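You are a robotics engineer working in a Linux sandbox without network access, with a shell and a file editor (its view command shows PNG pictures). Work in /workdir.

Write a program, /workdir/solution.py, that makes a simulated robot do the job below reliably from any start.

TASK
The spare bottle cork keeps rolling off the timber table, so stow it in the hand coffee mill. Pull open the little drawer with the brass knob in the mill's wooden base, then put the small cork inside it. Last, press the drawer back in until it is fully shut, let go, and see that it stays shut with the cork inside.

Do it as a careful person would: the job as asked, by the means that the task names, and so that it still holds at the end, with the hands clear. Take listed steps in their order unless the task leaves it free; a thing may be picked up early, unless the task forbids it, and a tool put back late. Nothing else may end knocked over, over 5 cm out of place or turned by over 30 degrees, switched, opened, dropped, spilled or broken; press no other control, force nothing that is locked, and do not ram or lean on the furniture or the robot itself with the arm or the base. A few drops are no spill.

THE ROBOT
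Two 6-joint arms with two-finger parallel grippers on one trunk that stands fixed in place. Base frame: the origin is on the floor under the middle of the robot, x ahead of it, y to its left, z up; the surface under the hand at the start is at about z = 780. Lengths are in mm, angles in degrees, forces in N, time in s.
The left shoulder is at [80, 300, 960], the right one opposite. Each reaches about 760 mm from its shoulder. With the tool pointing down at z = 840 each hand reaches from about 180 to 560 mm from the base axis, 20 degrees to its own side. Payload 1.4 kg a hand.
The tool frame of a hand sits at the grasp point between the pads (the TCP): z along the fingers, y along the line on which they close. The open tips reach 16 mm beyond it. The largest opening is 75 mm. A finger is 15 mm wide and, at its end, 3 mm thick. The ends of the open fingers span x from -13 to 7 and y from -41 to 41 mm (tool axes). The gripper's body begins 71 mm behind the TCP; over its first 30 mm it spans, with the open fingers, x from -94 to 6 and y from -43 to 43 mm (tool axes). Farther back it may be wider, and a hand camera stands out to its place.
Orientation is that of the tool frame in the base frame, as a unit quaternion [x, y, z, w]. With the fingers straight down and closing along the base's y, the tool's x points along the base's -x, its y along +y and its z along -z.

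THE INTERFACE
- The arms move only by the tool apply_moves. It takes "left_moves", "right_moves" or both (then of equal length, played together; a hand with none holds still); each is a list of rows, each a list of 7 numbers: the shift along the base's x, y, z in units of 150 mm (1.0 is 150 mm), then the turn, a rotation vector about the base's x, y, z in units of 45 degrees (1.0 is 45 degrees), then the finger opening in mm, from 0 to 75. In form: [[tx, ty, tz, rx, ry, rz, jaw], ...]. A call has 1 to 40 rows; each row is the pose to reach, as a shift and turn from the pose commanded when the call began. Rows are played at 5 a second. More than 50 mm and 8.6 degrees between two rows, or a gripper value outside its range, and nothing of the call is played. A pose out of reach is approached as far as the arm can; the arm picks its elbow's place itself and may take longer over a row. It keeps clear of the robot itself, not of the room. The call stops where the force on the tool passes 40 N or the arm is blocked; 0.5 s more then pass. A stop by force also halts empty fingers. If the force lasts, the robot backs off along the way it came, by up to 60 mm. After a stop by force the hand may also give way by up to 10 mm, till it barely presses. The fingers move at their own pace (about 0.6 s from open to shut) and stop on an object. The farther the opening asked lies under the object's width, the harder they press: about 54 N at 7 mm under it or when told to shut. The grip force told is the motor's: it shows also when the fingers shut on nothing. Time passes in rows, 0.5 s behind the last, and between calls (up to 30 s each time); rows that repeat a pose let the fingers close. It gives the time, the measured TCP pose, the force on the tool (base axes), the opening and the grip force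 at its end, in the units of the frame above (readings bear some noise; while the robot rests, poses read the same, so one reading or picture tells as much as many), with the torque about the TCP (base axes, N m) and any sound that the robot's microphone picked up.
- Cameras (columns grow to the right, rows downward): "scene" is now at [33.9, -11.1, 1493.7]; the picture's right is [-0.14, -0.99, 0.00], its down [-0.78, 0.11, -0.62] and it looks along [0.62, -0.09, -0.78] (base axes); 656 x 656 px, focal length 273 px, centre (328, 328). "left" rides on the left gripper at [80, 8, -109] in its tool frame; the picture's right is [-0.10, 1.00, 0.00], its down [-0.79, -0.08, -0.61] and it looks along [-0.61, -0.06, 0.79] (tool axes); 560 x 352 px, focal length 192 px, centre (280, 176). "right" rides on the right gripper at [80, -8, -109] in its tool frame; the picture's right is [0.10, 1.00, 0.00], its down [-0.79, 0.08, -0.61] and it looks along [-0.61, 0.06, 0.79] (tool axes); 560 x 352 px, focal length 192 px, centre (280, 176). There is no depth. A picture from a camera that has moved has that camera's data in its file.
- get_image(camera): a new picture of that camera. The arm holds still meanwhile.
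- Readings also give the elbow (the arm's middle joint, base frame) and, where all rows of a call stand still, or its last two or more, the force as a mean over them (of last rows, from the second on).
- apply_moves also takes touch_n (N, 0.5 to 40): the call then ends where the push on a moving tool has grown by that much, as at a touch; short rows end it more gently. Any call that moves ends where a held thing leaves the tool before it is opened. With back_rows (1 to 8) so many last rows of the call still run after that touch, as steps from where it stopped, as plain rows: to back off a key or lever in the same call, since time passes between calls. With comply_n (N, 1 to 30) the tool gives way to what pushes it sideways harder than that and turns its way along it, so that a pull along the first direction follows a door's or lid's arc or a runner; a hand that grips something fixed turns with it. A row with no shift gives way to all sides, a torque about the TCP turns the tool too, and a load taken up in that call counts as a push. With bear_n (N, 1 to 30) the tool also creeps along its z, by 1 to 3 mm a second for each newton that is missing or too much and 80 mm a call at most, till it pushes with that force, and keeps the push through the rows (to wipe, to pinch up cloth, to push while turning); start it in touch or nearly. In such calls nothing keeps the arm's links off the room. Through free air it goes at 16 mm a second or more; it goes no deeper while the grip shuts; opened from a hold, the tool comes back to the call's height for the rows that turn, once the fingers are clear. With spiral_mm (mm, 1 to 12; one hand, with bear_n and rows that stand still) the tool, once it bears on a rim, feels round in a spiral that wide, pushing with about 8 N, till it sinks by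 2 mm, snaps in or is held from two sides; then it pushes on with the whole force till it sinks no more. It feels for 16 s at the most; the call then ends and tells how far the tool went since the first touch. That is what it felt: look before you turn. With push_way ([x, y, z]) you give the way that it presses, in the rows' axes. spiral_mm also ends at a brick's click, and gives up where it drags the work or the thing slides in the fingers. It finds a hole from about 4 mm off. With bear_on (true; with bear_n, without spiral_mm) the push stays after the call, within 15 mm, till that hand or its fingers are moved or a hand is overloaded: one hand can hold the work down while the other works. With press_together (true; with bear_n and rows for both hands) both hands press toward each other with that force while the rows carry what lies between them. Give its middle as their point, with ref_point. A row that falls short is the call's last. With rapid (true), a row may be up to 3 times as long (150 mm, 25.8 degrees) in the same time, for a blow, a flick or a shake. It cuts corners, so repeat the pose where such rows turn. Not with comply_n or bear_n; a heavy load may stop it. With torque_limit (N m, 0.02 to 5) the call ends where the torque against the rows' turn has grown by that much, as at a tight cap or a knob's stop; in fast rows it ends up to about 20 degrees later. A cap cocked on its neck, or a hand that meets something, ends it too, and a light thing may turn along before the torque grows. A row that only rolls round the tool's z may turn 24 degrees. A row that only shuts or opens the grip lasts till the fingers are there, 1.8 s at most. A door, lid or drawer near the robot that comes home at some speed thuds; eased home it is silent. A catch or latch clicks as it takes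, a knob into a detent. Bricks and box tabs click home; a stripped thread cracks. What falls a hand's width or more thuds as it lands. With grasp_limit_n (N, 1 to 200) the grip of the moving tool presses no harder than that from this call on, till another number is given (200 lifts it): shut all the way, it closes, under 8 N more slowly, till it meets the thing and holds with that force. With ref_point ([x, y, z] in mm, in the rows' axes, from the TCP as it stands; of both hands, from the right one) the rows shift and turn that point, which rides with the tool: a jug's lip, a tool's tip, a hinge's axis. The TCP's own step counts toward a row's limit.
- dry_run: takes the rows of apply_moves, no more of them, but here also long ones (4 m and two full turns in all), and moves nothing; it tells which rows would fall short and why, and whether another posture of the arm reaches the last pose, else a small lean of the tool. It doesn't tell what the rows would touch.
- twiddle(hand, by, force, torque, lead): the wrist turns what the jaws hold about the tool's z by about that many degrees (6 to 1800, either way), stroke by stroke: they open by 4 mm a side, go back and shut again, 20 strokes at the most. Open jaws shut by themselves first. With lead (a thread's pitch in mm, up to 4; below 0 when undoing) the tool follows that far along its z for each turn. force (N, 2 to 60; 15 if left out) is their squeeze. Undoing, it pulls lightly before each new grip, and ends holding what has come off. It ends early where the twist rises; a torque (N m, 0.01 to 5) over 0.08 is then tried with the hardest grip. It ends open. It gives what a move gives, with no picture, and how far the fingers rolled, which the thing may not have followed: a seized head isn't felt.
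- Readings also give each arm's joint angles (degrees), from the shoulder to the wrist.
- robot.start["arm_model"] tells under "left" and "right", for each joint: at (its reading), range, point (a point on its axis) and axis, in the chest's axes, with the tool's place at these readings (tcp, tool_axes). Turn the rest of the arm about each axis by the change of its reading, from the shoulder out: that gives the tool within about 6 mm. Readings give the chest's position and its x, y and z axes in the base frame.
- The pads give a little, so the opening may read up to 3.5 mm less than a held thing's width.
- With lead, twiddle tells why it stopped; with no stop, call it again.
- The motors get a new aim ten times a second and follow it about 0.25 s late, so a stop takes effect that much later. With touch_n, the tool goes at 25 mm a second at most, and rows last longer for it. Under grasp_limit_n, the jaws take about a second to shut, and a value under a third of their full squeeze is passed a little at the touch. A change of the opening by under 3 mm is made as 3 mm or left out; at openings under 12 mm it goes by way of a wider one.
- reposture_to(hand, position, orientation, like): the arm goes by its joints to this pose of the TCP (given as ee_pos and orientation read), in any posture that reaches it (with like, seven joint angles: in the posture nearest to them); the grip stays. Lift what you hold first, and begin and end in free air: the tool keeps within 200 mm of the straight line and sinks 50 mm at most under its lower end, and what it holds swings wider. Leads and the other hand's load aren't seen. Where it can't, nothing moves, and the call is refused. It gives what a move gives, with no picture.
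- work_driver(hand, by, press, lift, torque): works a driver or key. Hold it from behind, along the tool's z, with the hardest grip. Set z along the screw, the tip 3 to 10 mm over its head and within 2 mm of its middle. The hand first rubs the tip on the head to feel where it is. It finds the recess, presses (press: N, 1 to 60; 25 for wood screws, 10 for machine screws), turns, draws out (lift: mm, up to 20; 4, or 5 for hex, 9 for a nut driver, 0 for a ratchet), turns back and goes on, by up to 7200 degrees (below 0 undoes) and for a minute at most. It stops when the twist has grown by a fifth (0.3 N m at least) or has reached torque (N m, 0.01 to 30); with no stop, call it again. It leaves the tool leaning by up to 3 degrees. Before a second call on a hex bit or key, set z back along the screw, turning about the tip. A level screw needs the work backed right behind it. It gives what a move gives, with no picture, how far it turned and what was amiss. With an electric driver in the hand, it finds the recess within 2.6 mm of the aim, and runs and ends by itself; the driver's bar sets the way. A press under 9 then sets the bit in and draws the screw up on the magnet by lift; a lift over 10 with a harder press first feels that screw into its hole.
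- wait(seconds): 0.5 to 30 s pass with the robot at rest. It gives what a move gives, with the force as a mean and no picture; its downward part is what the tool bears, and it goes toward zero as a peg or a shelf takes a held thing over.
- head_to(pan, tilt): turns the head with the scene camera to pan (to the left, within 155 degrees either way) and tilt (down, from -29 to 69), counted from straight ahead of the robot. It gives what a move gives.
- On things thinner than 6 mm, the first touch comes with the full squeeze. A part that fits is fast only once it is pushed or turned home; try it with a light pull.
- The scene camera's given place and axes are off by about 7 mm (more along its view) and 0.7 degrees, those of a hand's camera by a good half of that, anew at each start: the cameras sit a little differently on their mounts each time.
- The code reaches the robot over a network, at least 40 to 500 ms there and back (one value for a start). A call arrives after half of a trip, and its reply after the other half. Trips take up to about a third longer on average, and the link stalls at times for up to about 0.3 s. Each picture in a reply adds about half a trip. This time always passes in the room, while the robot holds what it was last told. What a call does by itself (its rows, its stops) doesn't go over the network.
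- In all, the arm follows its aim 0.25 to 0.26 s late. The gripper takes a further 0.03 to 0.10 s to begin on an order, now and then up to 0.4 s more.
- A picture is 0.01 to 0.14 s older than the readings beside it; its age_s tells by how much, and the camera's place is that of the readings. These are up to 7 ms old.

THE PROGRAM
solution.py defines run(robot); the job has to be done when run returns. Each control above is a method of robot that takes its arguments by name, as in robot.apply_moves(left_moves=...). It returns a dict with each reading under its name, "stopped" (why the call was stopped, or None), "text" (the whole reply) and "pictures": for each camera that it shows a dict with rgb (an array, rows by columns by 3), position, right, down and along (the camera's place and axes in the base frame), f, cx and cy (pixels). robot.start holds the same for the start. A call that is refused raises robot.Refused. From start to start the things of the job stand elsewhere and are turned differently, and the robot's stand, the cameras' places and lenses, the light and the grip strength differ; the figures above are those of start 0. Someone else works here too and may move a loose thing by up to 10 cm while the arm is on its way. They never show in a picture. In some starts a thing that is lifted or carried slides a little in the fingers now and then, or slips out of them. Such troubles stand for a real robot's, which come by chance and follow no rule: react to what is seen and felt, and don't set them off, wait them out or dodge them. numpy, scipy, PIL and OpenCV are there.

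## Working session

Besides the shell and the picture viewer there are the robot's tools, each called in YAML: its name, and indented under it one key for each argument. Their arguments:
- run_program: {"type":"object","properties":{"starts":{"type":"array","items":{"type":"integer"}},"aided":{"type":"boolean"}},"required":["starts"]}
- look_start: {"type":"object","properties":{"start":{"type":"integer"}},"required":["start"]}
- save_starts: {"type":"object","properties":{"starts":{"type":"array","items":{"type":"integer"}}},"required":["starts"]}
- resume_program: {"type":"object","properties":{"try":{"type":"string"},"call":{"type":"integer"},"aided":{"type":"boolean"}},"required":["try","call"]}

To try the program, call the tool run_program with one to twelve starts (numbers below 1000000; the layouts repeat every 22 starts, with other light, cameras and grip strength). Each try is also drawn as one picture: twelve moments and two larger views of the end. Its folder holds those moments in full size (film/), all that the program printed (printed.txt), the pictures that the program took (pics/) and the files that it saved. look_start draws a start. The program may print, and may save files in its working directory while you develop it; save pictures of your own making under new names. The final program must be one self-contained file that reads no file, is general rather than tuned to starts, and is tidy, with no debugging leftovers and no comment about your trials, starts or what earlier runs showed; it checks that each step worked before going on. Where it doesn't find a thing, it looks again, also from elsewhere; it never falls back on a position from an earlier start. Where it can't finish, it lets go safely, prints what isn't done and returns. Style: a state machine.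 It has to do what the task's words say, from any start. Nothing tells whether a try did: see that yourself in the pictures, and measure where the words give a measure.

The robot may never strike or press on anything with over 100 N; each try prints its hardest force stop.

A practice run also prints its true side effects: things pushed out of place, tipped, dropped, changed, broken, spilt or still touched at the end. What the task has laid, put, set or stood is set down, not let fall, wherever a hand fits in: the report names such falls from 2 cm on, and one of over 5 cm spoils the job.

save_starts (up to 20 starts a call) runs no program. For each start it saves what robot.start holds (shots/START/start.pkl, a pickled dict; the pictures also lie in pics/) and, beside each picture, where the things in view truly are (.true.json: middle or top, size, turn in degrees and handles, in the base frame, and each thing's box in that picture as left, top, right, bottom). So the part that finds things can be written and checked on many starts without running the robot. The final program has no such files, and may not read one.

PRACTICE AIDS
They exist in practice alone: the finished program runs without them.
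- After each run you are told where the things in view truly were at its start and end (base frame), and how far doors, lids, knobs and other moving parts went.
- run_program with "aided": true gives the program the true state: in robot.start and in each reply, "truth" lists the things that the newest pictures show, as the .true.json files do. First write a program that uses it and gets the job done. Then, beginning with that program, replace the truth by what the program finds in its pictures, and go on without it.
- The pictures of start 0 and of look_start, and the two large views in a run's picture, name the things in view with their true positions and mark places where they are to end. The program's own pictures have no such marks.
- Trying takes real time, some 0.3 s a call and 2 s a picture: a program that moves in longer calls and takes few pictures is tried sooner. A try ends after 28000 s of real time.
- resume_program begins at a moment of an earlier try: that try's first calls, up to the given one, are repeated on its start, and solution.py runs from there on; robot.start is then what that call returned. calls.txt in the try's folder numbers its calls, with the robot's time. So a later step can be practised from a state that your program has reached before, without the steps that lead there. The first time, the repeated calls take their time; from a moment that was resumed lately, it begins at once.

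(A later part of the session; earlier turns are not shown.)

```bash
cd /workdir; cat dev/truthw.py dev/xbase.py dev/xplan.py dev/x2.py dev/t3.py dev/zoom.py
```

```text
def millframe(things):
    t=[t for t in things if 'drawer' in t['name'] and 'handles' in t][0]
    a=np.array(t['axis']); h=np.array(t['handles'][0])-a*(91+t['now']); h[2]=780
    return pose(np.stack([a,np.cross(UP,a),UP],1),h)
def truth_world(things):
    W=[]; cork=None
    for t in things:
        if 'centre' not in t: continue
        c=np.array([*t['centre'][:2],780.]); R=turn([0,0,t.get('yaw',0)])
        if t['name']=='juice jug': R=R@turn([0,0,180]); W.append(Thing(JUG,pose(R,c-25*R[:,0])))
        if t['name']=='enamel mug': W.append(Thing(MUG,pose(R,c-18*R[:,0])))
        if t['name']=='enamel plate': W.append(Thing(PLATE,pose(R,c)))
        if t['name']=='cork': cork=np.array(t['centre'])
    return millframe(things),W,cork

import pickle
np.set_printoptions(precision=1,suppress=True,linewidth=170)
def aim(az,pitch,roll=0):
    a,p=np.radians([az,pitch])
    z=np.array([np.cos(p)*np.cos(a),np.cos(p)*np.sin(a),-np.sin(p)])
    y=np.array([-np.sin(a),np.cos(a),0]); x=np.cross(y,z)
    return np.stack([x,y,z],1)@turn([0,0,roll])
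class X:
    def __init__(s,robot):
        s.r=robot; s.last=robot.start; s.k={h:Kinematics(h,robot.start) for h in('left','right')}; s.jaw={'left':75,'right':75}; s.log=[]
    def T(s,h): return pose(Rotation.from_quat(s.last[h+'_orientation']).as_matrix(),s.last[h+'_ee_pos'])
    def q(s,h): return np.delete(s.last[h+'_joint angles'],2)
    def play(s,h,Ts,**kw):
        T0=s.T(h)
        for i in range(0,len(Ts),40):
            rows=[[*map(float,(T[:3,3]-T0[:3,3])/150),*map(float,turn_of(T[:3,:3]@T0[:3,:3].T)/45),s.jaw[h]] for T in Ts[i:i+40]]
            s.last=s.r.apply_moves(**{h+'_moves':rows},**kw); T0=Ts[i:i+40][-1]
            if s.last['stopped']: break
        T=s.T(h)
        print(h,'t',s.last['time_s'],'at',T[:3,3],'err',T[:3,3]-Ts[-1][:3,3],turn_of(T[:3,:3]@Ts[-1][:3,:3].T),'F',s.last[h+'_wrist_force'],'gap',s.last[h+'_finger_gap'],s.last[h+'_grip_force'],s.q(h),s.last['stopped'],list(s.last['pictures']))
    def jmove(s,h,T):
        q1,sp=s.k[h].inverse(T); q0=s.q(h)
        if sp[0]<0: print('unreachable',q1,sp); return False
        T0=s.T(h)
        n=int(max(np.abs(q1[0]-q0).max()/4,np.linalg.norm(T[:3,3]-T0[:3,3])/25,np.linalg.norm(turn_of(T[:3,:3]@T0[:3,:3].T))/5))+2
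        s.play(h,list(s.k[h].forward(np.linspace(q0,q1[0],n+1)[1:])[0])); return True
    def line(s,h,T,step=20,hold=0,**kw):
        T0=s.T(h); rv=turn_of(T[:3,:3]@T0[:3,:3].T); d=T[:3,3]-T0[:3,3]
        n=int(max(np.linalg.norm(d)/step,np.linalg.norm(rv)/5))+1
        s.play(h,[pose(turn(rv*t)@T0[:3,:3],T0[:3,3]+d*t) for t in list(np.arange(1,n+1)/n)+[1]*hold],**kw)
    def pic(s,c,tag=''):
        r=s.r.get_image(camera=c)
        s.log.append(dict(tag=tag,cam=c,pic=r['pictures'][c],truth=r.get('truth'),read={k:v for k,v in s.last.items() if k not in('pictures','truth','text')}))
        return r
    def save(s): pickle.dump(s.log,open('log.pkl','wb'))

RNG=np.random.default_rng(0)
def route(kin,things,q0,q1,gap,margin=45):
    def rate(vias):
        n=len(vias); knots=np.concatenate([np.tile(q0,(n,1,1)),vias,np.tile(q1,(n,1,1))],1)
        t=np.linspace(0,1,9)[1:,None]
        Q=(knots[:,:-1,None]*(1-t)+knots[:,1:,None]*t).reshape(n,-1,6); Q=np.concatenate([knots[:,:1],Q],1)
        c,r=arm_balls(kin,Q.reshape(-1,6),gap); room=room_left(things,c,r).reshape(n,-1)
        ds=np.linalg.norm(np.diff(c.reshape(n,Q.shape[1],-1,3),axis=1),axis=-1).max(-1)
        low=np.minimum(room[:,1:],room[:,:-1])-ds/4
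        return (ds*(1+(np.maximum(margin-low,0)/8)**2)).sum(1),room.min(1)
    lo,hi=kin.limits[:,0]+3,kin.limits[:,1]-3; lo[2]=36
    best=np.array([q0+(q1-q0)/3,q0+(q1-q0)*2/3]); bc,br=(a[0] for a in rate(best[None]))
    if br<margin:
      for s in (20,12,8,5,3):
        v=best+RNG.normal(0,s,(50,2,6)); v[:20]=best+RNG.normal(0,s/4,(20,2,6)); v[:20,:,1]-=RNG.uniform(0,2*s,(20,2)); v=np.clip(v,lo,hi); c,r=rate(v); i=c.argmin()
        if c[i]<bc: best,bc,br=v[i],c[i],r[i]
    return [q0,*best,q1],br
class Y(X):
    def __init__(s,robot):
        super().__init__(robot); s.cmd={h:s.T(h) for h in s.k}; s.moves=[]
    def play(s,h,Ts,**kw):
        for i in range(0,len(Ts),40):
            T0=s.cmd[h]; before=s.q(h)
            rows=[[*map(float,(T[:3,3]-T0[:3,3])/150),*map(float,turn_of(T[:3,:3]@T0[:3,:3].T)/45),s.jaw[h]] for T in Ts[i:i+40]]
            s.last=s.r.apply_moves(**{h+'_moves':rows},**kw); s.cmd[h]=Ts[i:i+40][-1]
            s.moves.append(dict(h=h,path=s.k[h].inverse(np.array([T0]+Ts[i:i+40]))[0],cmd=s.cmd[h],read={k:v for k,v in s.last.items() if k not in('pictures',)}))
            if s.last['stopped']: print('STOP',s.last['stopped']); s.cmd[h]=s.T(h); break
    def line(s,h,T,step=20,hold=0,**kw):
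        T0=s.cmd[h]; rv=turn_of(T[:3,:3]@T0[:3,:3].T); d=T[:3,3]-T0[:3,3]
        n=int(max(np.linalg.norm(d)/step,np.linalg.norm(rv)/5))+1
        s.play(h,[pose(turn(rv*t)@T0[:3,:3],T0[:3,3]+d*t) for t in list(np.arange(1,n+1)/n)+[1]*hold],**kw)
    def go(s,h,T,things,need=22):
        k=s.k[h]; knots,room=route(k,things,k.inverse(s.cmd[h])[0][0],k.inverse(T)[0][0],75)
        if room<need: print('no route',room); return False
        Ts=[]
        for a,b in zip(knots[:-1],knots[1:]):
            F=k.forward(np.linspace(a,b,11))[0]
            n=int(max(np.linalg.norm(np.diff(F[:,:3,3],axis=0),axis=1).max()*10/30,np.linalg.norm(turn_of(F[1:,:3,:3]@F[:-1,:3,:3].transpose(0,2,1)),axis=1).max()*10/7))+1
            Ts+=list(k.forward(np.linspace(a,b,n+1)[1:])[0])
        s.play(h,Ts+[Ts[-1]]); return True

def run(robot):
    x=Y(robot); th=robot.start['truth']; M,W,cork=truth_world(th)
    rng=np.random.default_rng(int(robot.start['pictures']['scene']['f']*10))
    for h in('left','right'):
        x.line(h,shifted(x.cmd[h],[0,0,120]))
    x.pic('scene')
    things=W+[Thing(MILL+CRANK+drawer_solids(0),M),Thing(CORK,pose(np.eye(3),cork))]
    for h in('left','right'):
        k=x.k[h]; home=x.cmd[h]
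        for j in range(9):
            n=3000
            if j<5:
                ar,le=np.radians(rng.uniform(20,60,n)),np.radians(rng.uniform(0,35,n))
                rad=np.stack([0*ar,-np.sin(ar),np.cos(ar)],1)
                z=-(np.cos(le)[:,None]*rad+np.sin(le)[:,None]*[1,0,0]); y=np.cross([1,0,0],rad); R=M[:3,:3]@np.stack([np.cross(y,z),y,z],-1)@turn([0,0,180])
                P=apply(M,KNOB+np.outer(rng.uniform(30,130,n),[1,0,0]))-R[:,:,2]*rng.uniform(0,[140,100,70,50,40][j],(n,1))
            else:
                R=np.array([aim(a,p) for a,p in zip(rng.uniform(-60,60,n),rng.uniform(48,75,n))])
                tg=cork if j>6 else apply(M,[110,0,90])
                P=tg+np.outer(rng.uniform(10,60,n),UP)-R[:,:,2]*rng.uniform(0,70,(n,1))
            T=pose(R,P); q,sp=k.inverse(T); ok=np.flatnonzero(sp>5)[:300]
            if not len(ok): continue
            ok=ok[room_left(things,*arm_balls(k,q[ok],75))>30]
            if not len(ok): continue
            x.jaw[h]=[75,50,50,50,50,0,25,75,50][j]
            if x.go(h,T[ok[0]],things): x.pic(h,'knob' if j<5 else 'cork' if j>6 else 'drawer')
        x.go(h,home,things,0)
    x.save(); pickle.dump(x.moves,open('moves.pkl','wb'))
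import pickle,sys,json,time,os
for f in ('kin','geo','vis0','world0','truthw'): exec(open(f'dev/{f}.py').read())
np.set_printoptions(precision=1,suppress=True,linewidth=190)
for s in [0,45,2,3,4,6,9,10,14,16,18,19,21]:
    st=pickle.load(open(f'shots/{s}/start.pkl','rb'))
    th=sum([json.load(open(f'shots/{s}/pics/000_{c}.true.json'))['things'] for c in ['scene']],[])
    M,W,cork=truth_world(th)
    # orientation: around = angle of the hand round the knob axis (0 = from above, + toward -Y), lean from the panel plane, flip, skew
    G=grid(np.arange(-180,180,5),np.arange(0,86,5),[0,180],[-15,0,15])
    ar,le=np.radians(G[:,0]),np.radians(G[:,1])
    rad=np.stack([0*ar,-np.sin(ar),np.cos(ar)],1)
    z=-(np.cos(le)[:,None]*rad+np.sin(le)[:,None]*[1,0,0]); y=np.cross([1,0,0],rad); R=np.stack([np.cross(y,z),y,z],-1)
    R=M[:3,:3]@R@turn(np.outer(G[:,2]+G[:,3],UP))
    for side in('left','right'):
        k=Kinematics(side,st); sp=np.full(len(G),99.); cl=sp.copy()
        for out,back in((0,0),(85,0),(0,40),(85,40)):
            T=pose(R,apply(M,KNOB+[out,0,0])-back*R[:,:,2]); q,s_=k.inverse(T); sp=np.minimum(sp,s_); ok=sp>4
            if not ok.any(): break
            c,r=arm_balls(k,q[ok],50); far=np.r_[hand_balls(50)[:,2]<-20,np.ones(15,bool)]
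            cl[ok]=np.minimum(cl[ok],room_left(W+[Thing(MILL+CRANK+drawer_solids(out)[:1],M)],c[:,far],r[far]))
        for sk in (0,1):
          for fl in (0,180):
            m=ok&((G[:,3]==0)|sk).astype(bool)&(G[:,2]==fl)
            if m.any():
                i=np.argmax(np.where(m,cl,-99))
                if cl[i]>3: print(s,side,G[i],'clear',cl[i].round(),'spare',sp[i].round(),k.inverse(pose(R[i],apply(M,KNOB)))[0][0],'x.axis',(R[i,:,0]@M[:3,0]).round(2),'n>12',(m&(cl>12)).sum())
import cv2,numpy as np
def zoom(rgb,x0,y0,w,h,k,grid=10):
    M=np.array([[k,0,-k*x0],[0,k,-k*y0]],float)
    im=cv2.warpAffine(np.ascontiguousarray(rgb[...,::-1]),M,(int(w*k),int(h*k)),flags=cv2.INTER_CUBIC)
    if grid:
        for x in range(-(-int(x0)//grid)*grid,int(x0+w),grid):
            for y in range(-(-int(y0)//grid)*grid,int(y0+h),grid):
                cv2.circle(im,(int((x-x0)*k),int((y-y0)*k)),1,(255,255,0),-1)
            cv2.putText(im,str(x),(int((x-x0)*k)-12,12),0,0.4,(255,255,255),1)
        for y in range(-(-int(y0)//grid)*grid,int(y0+h),grid): cv2.putText(im,str(y),(0,int((y-y0)*k)+4),0,0.4,(255,255,255),1)
    return im
def sheet(ims,n,path):
    h=max(i.shape[0] for i in ims);w=max(i.shape[1] for i in ims)
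    ims=[cv2.copyMakeBorder(i,0,h-i.shape[0],0,w-i.shape[1],0) for i in ims]
    while len(ims)%n: ims.append(ims[0]*0)
    cv2.imwrite(path,np.vstack([np.hstack(ims[i:i+n]) for i in range(0,len(ims),n)]))
```

View /workdir/start0/pics/000_scene.png

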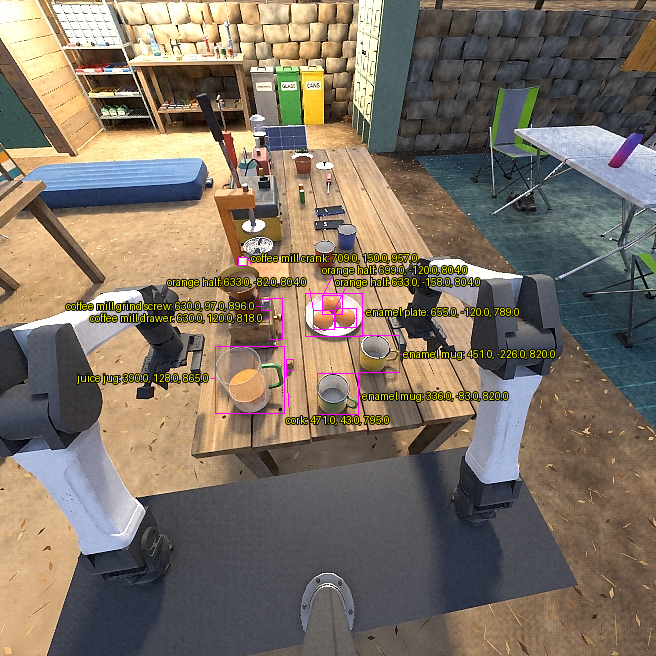

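```bash
cd /workdir; cat shots/0/pics/000_scene.true.json | head -c 3500; echo; cat dev/lst.py; python dev/lst.py | head -40; cat dev/t5.py; ls runs runs/006_start0
```

```text
{"time_s": 0.0, "things": [{"name": "coffee mill drawer", "centre": [630.0, 120.0, 818.0], "handles": [[630.0, 59.0, 828.0]], "moves": "slides", "axis": [0.0, -1.0, 0.0], "now": 0.0, "shut_open": [0.0, 85.0], "box": [269, 298, 282, 339]}, {"name": "cork", "centre": [471.0, 43.0, 795.0], "size": [22.0, 21.0, 30.0], "yaw": -64.0, "tilt": 0, "foot_top_z": [780.0, 810.0], "box": [286, 359, 293, 370]}, {"name": "enamel mug", "centre": [451.0, -226.0, 820.0], "size": [114.0, 78.0, 80.0], "yaw": -104.0, "tilt": 0, "foot_top_z": [780.0, 860.0], "box": [359, 335, 399, 372]}, {"name": "juice jug", "centre": [390.0, 128.0, 865.0], "size": [149.0, 99.0, 170.0], "yaw": 90.0, "tilt": 0, "foot_top_z": [780.0, 950.0], "box": [215, 346, 284, 413]}, {"name": "enamel mug", "centre": [336.0, -83.0, 820.0], "size": [114.0, 78.0, 80.0], "yaw": -126.0, "tilt": 0, "foot_top_z": [780.0, 860.0], "box": [317, 373, 358, 414]}, {"name": "orange half", "centre": [633.0, -158.0, 804.0], "size": [72.0, 72.0, 38.0], "yaw": 0.0, "tilt": 0, "foot_top_z": [785.0, 823.0], "box": [335, 308, 356, 327]}, {"name": "coffee mill grind screw", "centre": [630.0, 97.0, 896.0], "handles": [[630.0, 89.0, 896.0]], "moves": "turns", "axis": [0.0, 1.0, 0.0], "pivot": [630.0, 107.0, 896.0], "now": -0.0, "shut_open": [0.0, 120.0], "box": [261, 299, 271, 310]}, {"name": "enamel plate", "centre": [655.0, -120.0, 789.0], "size": [200.0, 200.0, 19.0], "yaw": 0.0, "tilt": 0, "foot_top_z": [780.0, 799.0], "box": [305, 293, 362, 336]}, {"name": "orange half", "centre": [633.0, -82.0, 804.0], "size": [72.0, 72.0, 38.0], "yaw": 0.0, "tilt": 0, "foot_top_z":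 [785.0, 823.0], "box": [313, 310, 334, 329]}, {"name": "coffee mill crank", "centre": [709.0, 150.0, 957.0], "handles": [[723.0, 150.0, 980.0]], "moves": "turns", "axis": [-1.0, 0.0, 0.0], "pivot": [673.0, 150.0, 910.0], "now": -0.0, "shut_open": [0.0, 360.0], "box": [238, 257, 247, 265]}, {"name": "orange half", "centre": [699.0, -120.0, 804.0], "size": [72.0, 72.0, 38.0], "yaw": 0.0, "tilt": 0, "foot_top_z": [785.0, 823.0], "box": [322, 295, 342, 314]}]}
import json,glob,os,pickle,numpy as np
for s in sorted(int(x) for x in os.listdir('shots')):
    T={}
    for c in ['scene','left','right']:
        for t in json.load(open(f'shots/{s}/pics/000_{c}.true.json'))['things']:
            T[(t['name'],tuple(t.get('centre') or t.get('top') or [0,0,0]))]=t
    st=pickle.load(open(f'shots/{s}/start.pkl','rb'))
    print(s,st['head pan, tilt'],st['left_ee_pos'],st['right_ee_pos'],st['pictures']['scene']['position'],st['pictures']['scene']['f'],st['pictures']['left']['f'])
    for k,t in sorted(T.items()):
        if 'drawer' in k[0]: print('    ',k,t.get('handles'),t.get('axis'),t.get('shut_open'),t.get('size'))
        elif 'cork' in k[0]: print('    ',k,t['size'],t['yaw'],t['tilt'])
    print('      ',[(k[0][-8:],)+tuple(int(v) for v in k[1]) for k in sorted(T) if 'drawer' not in k[0] and 'cork' not in k[0] and 'orange' not in k[0]])
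0 [-7.9, 51.5] [397.4, 303.1, 884.4] [397.8, -303.2, 883.4] [  33.9  -11.1 1493.7] 272.6 192.3
     ('coffee mill drawer', (630.0, 120.0, 818.0)) [[630.0, 59.0, 828.0]] [0.0, -1.0, 0.0] [0.0, 85.0] None
     ('cork', (471.0, 43.0, 795.0)) [22.0, 21.0, 30.0] -64.0 0
       [('ll crank', 709, 150, 957), ('nd screw', 630, 97, 896), ('amel mug', 336, -83, 820), ('amel mug', 451, -226, 820), ('el plate', 655, -120, 789), ('uice jug', 390, 128, 865)]
2 [28.8, 60.3] [400.3, 298.8, 887.9] [398.2, -299.8, 885.9] [  15.7   33.8 1482.1] 335.6 192.3
     ('coffee mill drawer', (580.0, 220.0, 818.0)) [[580.0, 159.0, 828.0]] [0.0, -1.0, 0.0] [0.0, 85.0] None
     ('cork', (439.0, 74.0, 795.0)) [22.0, 21.0, 30.0] -66.0 0
       [('ll crank', 659, 250, 957), ('nd screw', 580, 197, 896), ('amel mug', 361, -144, 820), ('amel mug', 476, -287, 820), ('el plate', 680, -181, 789), ('uice jug', 340, 228, 865)]
3 [21.0, 41.3] [378.3, 406.8, 885.8] [397.8, -301.5, 884.3] [  38.2   32.4 1509. ] 276.1 192.3
     ('coffee mill drawer', (630.0, 220.0, 818.0)) [[630.0, 159.0, 828.0]] [0.0, -1.0, 0.0] [0.0, 85.0] None
     ('coffee mill drawer', (630.0, 242.0, 798.0)) None None None [84.0, 90.0]
     ('cork', (587.0, -15.0, 795.0)) [22.0, 21.0, 30.0] 154.0 0
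       [('ll crank', 709, 250, 957), ('nd screw', 630, 197, 896), ('amel mug', 411, -18, 820), ('amel mug', 526, -161, 820), ('el plate', 730, -55, 789), ('uice jug', 390, 228, 865)]
4 [25.3, 52.4] [379.6, 406.8, 885.4] [398.9, -297.9, 884.3] [  26.1   34.  1492.4] 296.3 192.3
     ('coffee mill drawer', (630.0, 220.0, 818.0)) [[630.0, 159.0, 828.0]] [0.0, -1.0, 0.0] [0.0, 85.0] None
     ('coffee mill drawer', (630.0, 242.0, 798.0)) None None None [84.0, 90.0]
     ('cork', (325.0, 114.0, 795.0)) [22.0, 21.0, 30.0] -75.0 0
       [('ll crank', 709, 250, 957), ('nd screw', 630, 197, 896), ('amel mug', 349, 17, 820), ('amel mug', 464, -126, 820), ('el plate', 668, -20, 789), ('uice jug', 390, 228, 865)]
5 [20.9, 51.2] [377.9, 409.4, 885.5] [396.3, -303.1, 884.4] [  29.7   28.9 1494.2] 332.5 192.3
     ('coffee mill drawer', (630.0, 220.0, 818.0)) [[630.0, 159.0, 828.0]] [0.0, -1.0, 0.0] [0.0, 85.0] None
     ('coffee mill drawer', (630.0, 242.0, 798.0)) None None None [84.0, 90.0]
     ('cork', (513.0, 111.0, 795.0)) [22.0, 21.0, 30.0] -95.0 0
       [('ll crank', 709, 250, 957), ('nd screw', 630, 197, 896), ('amel mug', 339, 17, 820), ('amel mug', 454, -126, 820), ('el plate', 658, -20, 789), ('uice jug', 390, 228, 865)]
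6 [7.7, 56.8] [377.9, 408.9, 886.2] [397.4, -303.1, 884.4] [  28.    10.  1486.5] 322.2 192.3
     ('coffee mill drawer', (630.0, 220.0, 818.0)) [[630.0, 159.0, 828.0]] [0.0, -1.0, 0.0] [0.0, 85.0] None
     ('coffee mill drawer', (630.0, 242.0, 798.0)) None None None [84.0, 90.0]
     ('cork', (604.0, -144.0, 795.0)) [22.0, 21.0, 30.0] 22.0 0
       [('ll crank', 709, 250, 957), ('nd screw', 630, 197, 896), ('amel mug', 411, -153, 820), ('amel mug', 526, -296, 820), ('el plate', 730, -190, 789), ('uice jug', 390, 228, 865)]
7 [9.7, 44.9] [379.0, 408.3, 886.2] [397.4, -302.4, 884.4] [  39.9   14.6 1503.4] 259.6 192.3
     ('coffee mill drawer', (630.0, 220.0, 818.0)) [[630.0, 159.0, 828.0]] [0.0, -1.0, 0.0] [0.0, 85.0] None
     ('cork', (516.0, 137.0, 795.0)) [22.0, 21.0, 30.0] 3.0 0
       [('ll crank', 709, 250, 957), ('nd screw', 630, 197, 896), ('amel mug', 411, -48, 820), ('amel mug', 526, -191, 820), ('el plate', 730, -85, 789), ('uice jug', 390, 228, 865)]
8 [19.1, 42.5] [375.6, 406.0, 891.1] [396.0, -302.3, 884.2] [  38.3   29.2 1507. ] 333.1 192.3
     ('coffee mill drawer', (630.0, 220.0, 818.0)) [[630.0, 159.0, 828.0]] [0.0, -1.0, 0.0] [0.0, 85.0] None
     ('coffee mill drawer', (630.0, 242.0, 798.0)) None None None [84.0, 90.0]
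     ('cork', (587.0, -70.0, 795.0)) [22.0, 21.0, 30.0] -152.0 0
       [('ll crank', 709, 250, 957), ('nd screw', 630, 197, 896), ('amel mug', 411, -109, 820), ('amel mug', 526, -252, 820), ('el plate', 730, -146, 789), ('uice jug', 390, 228, 865)]
9 [-3.1, 57.9] [398.2, 302.2, 885.5] [397.6, -300.1, 885.2] [  27.2   -4.  1485.1] 288.5 192.3
     ('coffee mill drawer', (630.0, 120.0, 818.0)) [[630.0, 59.0, 828.0]] [0.0, -1.0, 0.0] [0.0, 85.0] None
     ('cork', (510.0, -73.0, 795.0)) [22.0, 21.0, 30.0] 131.0 0
import pickle,sys,json,time,os,glob
for f in ('kin',): exec(open(f'dev/{f}.py').read())
from scipy.optimize import least_squares
np.set_printoptions(precision=1,suppress=True,linewidth=190,sign=' ')
out=pickle.load(open('dev/errs.pkl','rb')); st=pickle.load(open('shots/0/start.pkl','rb'))
G={}
for d,side,sc,T,Tt,q,read,tag in out:
    if sc>0.45: G.setdefault((d.split('start')[1],side),[]).append((T,Tt))
for (s,side),v in G.items():
    k=Kinematics(side,st);T=np.array([a for a,b in v]);Tt=np.array([b for a,b in v]);q=k.inverse(T)[0]
    def res(c):
        F=k.forward(q+c)[0]
        return np.hstack([F[:,:3,3]-Tt[:,:3,3],turn_of(F[:,:3,:3]@Tt[:,:3,:3].transpose(0,2,1))*3])
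    r=least_squares(lambda c:np.r_[res(c).ravel(),c/3],np.zeros(6));e=res(r.x)
    print(s,side,len(v),r.x,'rms',np.sqrt((e**2).mean(0))/[1,1,1,3,3,3])
    if s=='0': print(np.c_[k.inverse(Tt)[0]-q,e/[1,1,1,3,3,3]])
np.set_printoptions(precision=2)
for d in sorted(glob.glob('runs/006_*')):
    mv=pickle.load(open(d+'/moves.pkl','rb'))
    for side in('left','right'):
        k=Kinematics(side,st);E=[];S=[]
        for m in mv:
            if m['h']!=side: continue
            T=pose(Rotation.from_quat(m['read'][side+'_orientation']).as_matrix(),m['read'][side+'_ee_pos'])
            E.append(m['path'][-1]-k.inverse(T)[0][0]);dq=m['path'][-1]-m['path'][max(-5,-len(m['path']))];S.append(np.sign(dq)*(abs(dq)>2))
        E=np.array(E);S=np.array(S);r=[np.linalg.lstsq(np.c_[S[:,j],abs(S[:,j])],E[:,j])[0] for j in range(6)]
        print(d[-7:],side,'band',np.array(r)[:,0],'bias',np.array(r)[:,1])
        if d.endswith('17') and side=='right': print(np.c_[E,S])
runs:
003_start10
005_start0
006_start0
006_start12
006_start17
006_start20
006_start3
006_start9

runs/006_start0:
calls.txt
film
film.png
log.pkl
moves.pkl
pics
printed.txt
solution.pyTraceback (most recent call last):
  File "/workdir/dev/lst.py", line 10, in <module>
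    if 'drawer' in k[0]: print('    ',k,t.get('handles'),t.get('axis'),t.get('shut_open'),t.get('size'))
                         ~~~~~^^^^^^^^^^^^^^^^^^^^^^^^^^^^^^^^^^^^^^^^^^^^^^^^^^^^^^^^^^^^^^^^^^^^^^^^^^
BrokenPipeError: [Errno 32] Broken pipe
```

```bash
cd /workdir; cat > dev/lay.py <<'EOF'
import json,os,pickle,numpy as np
LAY={}
for s in sorted(int(x) for x in os.listdir('shots')):
    T=LAY.setdefault(s%22,{})
    for c in ['scene','left','right']:
        for t in json.load(open(f'shots/{s}/pics/000_{c}.true.json'))['things']:
            T[(t['name'],tuple(t.get('centre') or t.get('top') or [0,0,0]))]=t
if __name__=='__main__':
  for l in sorted(LAY):
    s=l if l!=1 else 45
    st=pickle.load(open(f'shots/{s}/start.pkl','rb'))
    print(l,np.round(st['left_ee_pos']).astype(int),np.round(st['right_ee_pos']).astype(int),' '.join(f"{k[0].split()[-1]}({int(k[1][0])},{int(k[1][1])}{','+str(int(t['yaw'])) if 'ug' in k[0] else ''})" for k,t in sorted(LAY[l].items()) if not any(w in k[0] for w in('orange','crank','screw')) and 'centre' in t))
  pickle.dump({l:list(v.values()) for l,v in LAY.items()},open('dev/layouts.pkl','wb'))
EOF
python dev/lay.py; python - <<'EOF'
import pickle
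st=pickle.load(open('/workdir/shots/0/start.pkl','rb'))
print(st['arm_model']['left']['range']); print(st['arm_model']['right']['range'])
st=pickle.load(open('/workdir/shots/10/start.pkl','rb'))
print({k:v for k,v in st.items() if k not in('pictures','arm_model','text')})
EOF
```

```text
0 [397 303 884] [ 398 -303  883] drawer(630,120) cork(471,43) mug(336,-83,-126) mug(451,-226,-104) plate(655,-120) jug(390,128,90)
1 [398 300 895] [ 397 -303  884] drawer(580,170) cork(483,71) mug(361,-130,-126) mug(476,-273,-104) plate(680,-167) jug(340,178,90)
2 [400 299 888] [ 398 -300  886] drawer(580,220) cork(439,74) mug(361,-144,-126) mug(476,-287,-104) plate(680,-181) jug(340,228,83)
3 [378 407 886] [ 398 -302  884] drawer(630,220) cork(587,-15) mug(411,-18,-126) mug(526,-161,-104) plate(730,-55) jug(390,228,90)
4 [380 407 885] [ 399 -298  884] drawer(630,220) cork(325,114) mug(349,17,-126) mug(464,-126,-104) plate(668,-20) jug(390,228,90)
5 [378 409 886] [ 396 -303  884] drawer(630,220) cork(513,111) mug(339,17,-126) mug(454,-126,-104) plate(658,-20) jug(390,228,90)
6 [378 409 886] [ 397 -303  884] drawer(630,220) cork(604,-144) mug(411,-153,-126) mug(526,-296,-104) plate(730,-190) jug(390,228,90)
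7 [379 408 886] [ 397 -302  884] drawer(630,220) cork(516,137) mug(411,-48,-126) mug(526,-191,-104) plate(730,-85) jug(390,228,90)
8 [376 406 891] [ 396 -302  884] drawer(630,220) cork(587,-70) mug(411,-109,-126) mug(526,-252,-104) plate(730,-146) jug(390,228,90)
9 [398 302 886] [ 398 -300  885] drawer(630,120) cork(510,-73) mug(411,-252,-126) mug(526,-395,-104) plate(730,-289) jug(390,128,90)
10 [244 312 877] [ 243 -313  875] drawer(270,-680) cork(72,-578) jug(278,-440,0)
11 [380 408 885] [ 397 -300  884] drawer(630,220) cork(515,-74) mug(411,-118,-126) mug(526,-261,-104) plate(730,-155) jug(390,228,90)
12 [395 300 889] [ 397 -301  884] drawer(580,170) cork(549,-57) mug(361,-100,-126) mug(476,-243,-104) plate(680,-137) jug(339,176,90) jug(340,178,90)
13 [379 409 885] [ 393 -299  884] drawer(630,220) cork(418,-53) mug(411,-152,-126) mug(526,-295,-104) plate(730,-189) jug(390,228,90)
14 [379 409 886] [ 398 -304  884] drawer(630,220) cork(569,127) mug(411,-26,-126) mug(526,-169,-104) plate(730,-63) jug(390,228,90)
15 [378 409 885] [ 397 -300  883] drawer(630,220) cork(588,-137) mug(411,-96,-126) mug(526,-239,-104) plate(730,-133) jug(390,228,90)
16 [398 301 887] [ 396 -297  884] drawer(580,270) cork(587,109) mug(361,-3,-126) mug(476,-146,-104) plate(680,-40) jug(340,278,90)
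17 [377 408 885] [ 399 -300  885] drawer(630,220) cork(531,62) mug(411,-154,-126) mug(526,-297,-104) plate(730,-191) jug(390,228,90)
18 [498 303 871] [ 398 -301  884] drawer(630,170) cork(528,-20) mug(411,-122,-126) mug(526,-265,-104) plate(730,-159) jug(390,178,90)
19 [397 301 891] [ 396 -301  884] drawer(580,270) cork(530,97) mug(361,-92,-126) mug(476,-235,-104) plate(680,-129) jug(340,277,89) jug(340,278,90)
20 [375 406 894] [ 396 -302  884] drawer(630,220) cork(553,79) mug(411,-45,-126) mug(526,-188,-104) plate(730,-82) jug(390,228,90)
21 [256 590 882] [ 398 -300  885] drawer(630,270) cork(469,131) mug(411,-89,-126) mug(526,-232,-104) plate(730,-126) jug(390,278,90)
[[-148.0, 173.0], [-88.0, 118.0], [0.0, 0.0], [2.0, 175.0], [-88.0, 88.0], [2.0, 178.0], [-118.0, 118.0]]
[[-148.0, 173.0], [-88.0, 118.0], [0.0, 0.0], [2.0, 175.0], [-88.0, 88.0], [2.0, 178.0], [-118.0, 118.0]]
{'stopped': None, 'time_s': 0.0, 'left_ee_pos': [243.5, 312.0, 876.6], 'left_orientation': [0.123, 0.934, 0.044, 0.334], 'left_wrist_force': [0.3, -0.2, 0.0], 'left_torque': [0.02, 0.0, -0.01], 'left_finger_gap': 75.0, 'left_grip_force': 0.1, 'left_joint angles': [-0.2, -51.2, 0.0, 163.2, 28.6, 89.9, -15.2], 'left_elbow': [-126.1, 299.0, 1125.1], 'right_ee_pos': [242.9, -312.8, 875.1], 'right_orientation': [-0.127, 0.932, -0.047, 0.336], 'right_wrist_force': [-0.5, -0.8, 0.4], 'right_torque': [0.0, -0.02, 0.04], 'right_finger_gap': 75.0, 'right_grip_force': 0.0, 'right_joint angles': [-0.2, -51.8, 0.0, 163.8, 28.3, 90.0, -15.8], 'right_elbow': [-128.0, -298.9, 1123.1], 'chest position': [-0.1, -0.1, 959.9], 'chest axes': [[1.0, 0.0, 0.0], [0.0, 1.0, 0.0], [0.0, 0.0, 1.0]], 'head pan, tilt': [-57.8, 45.4]}
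```

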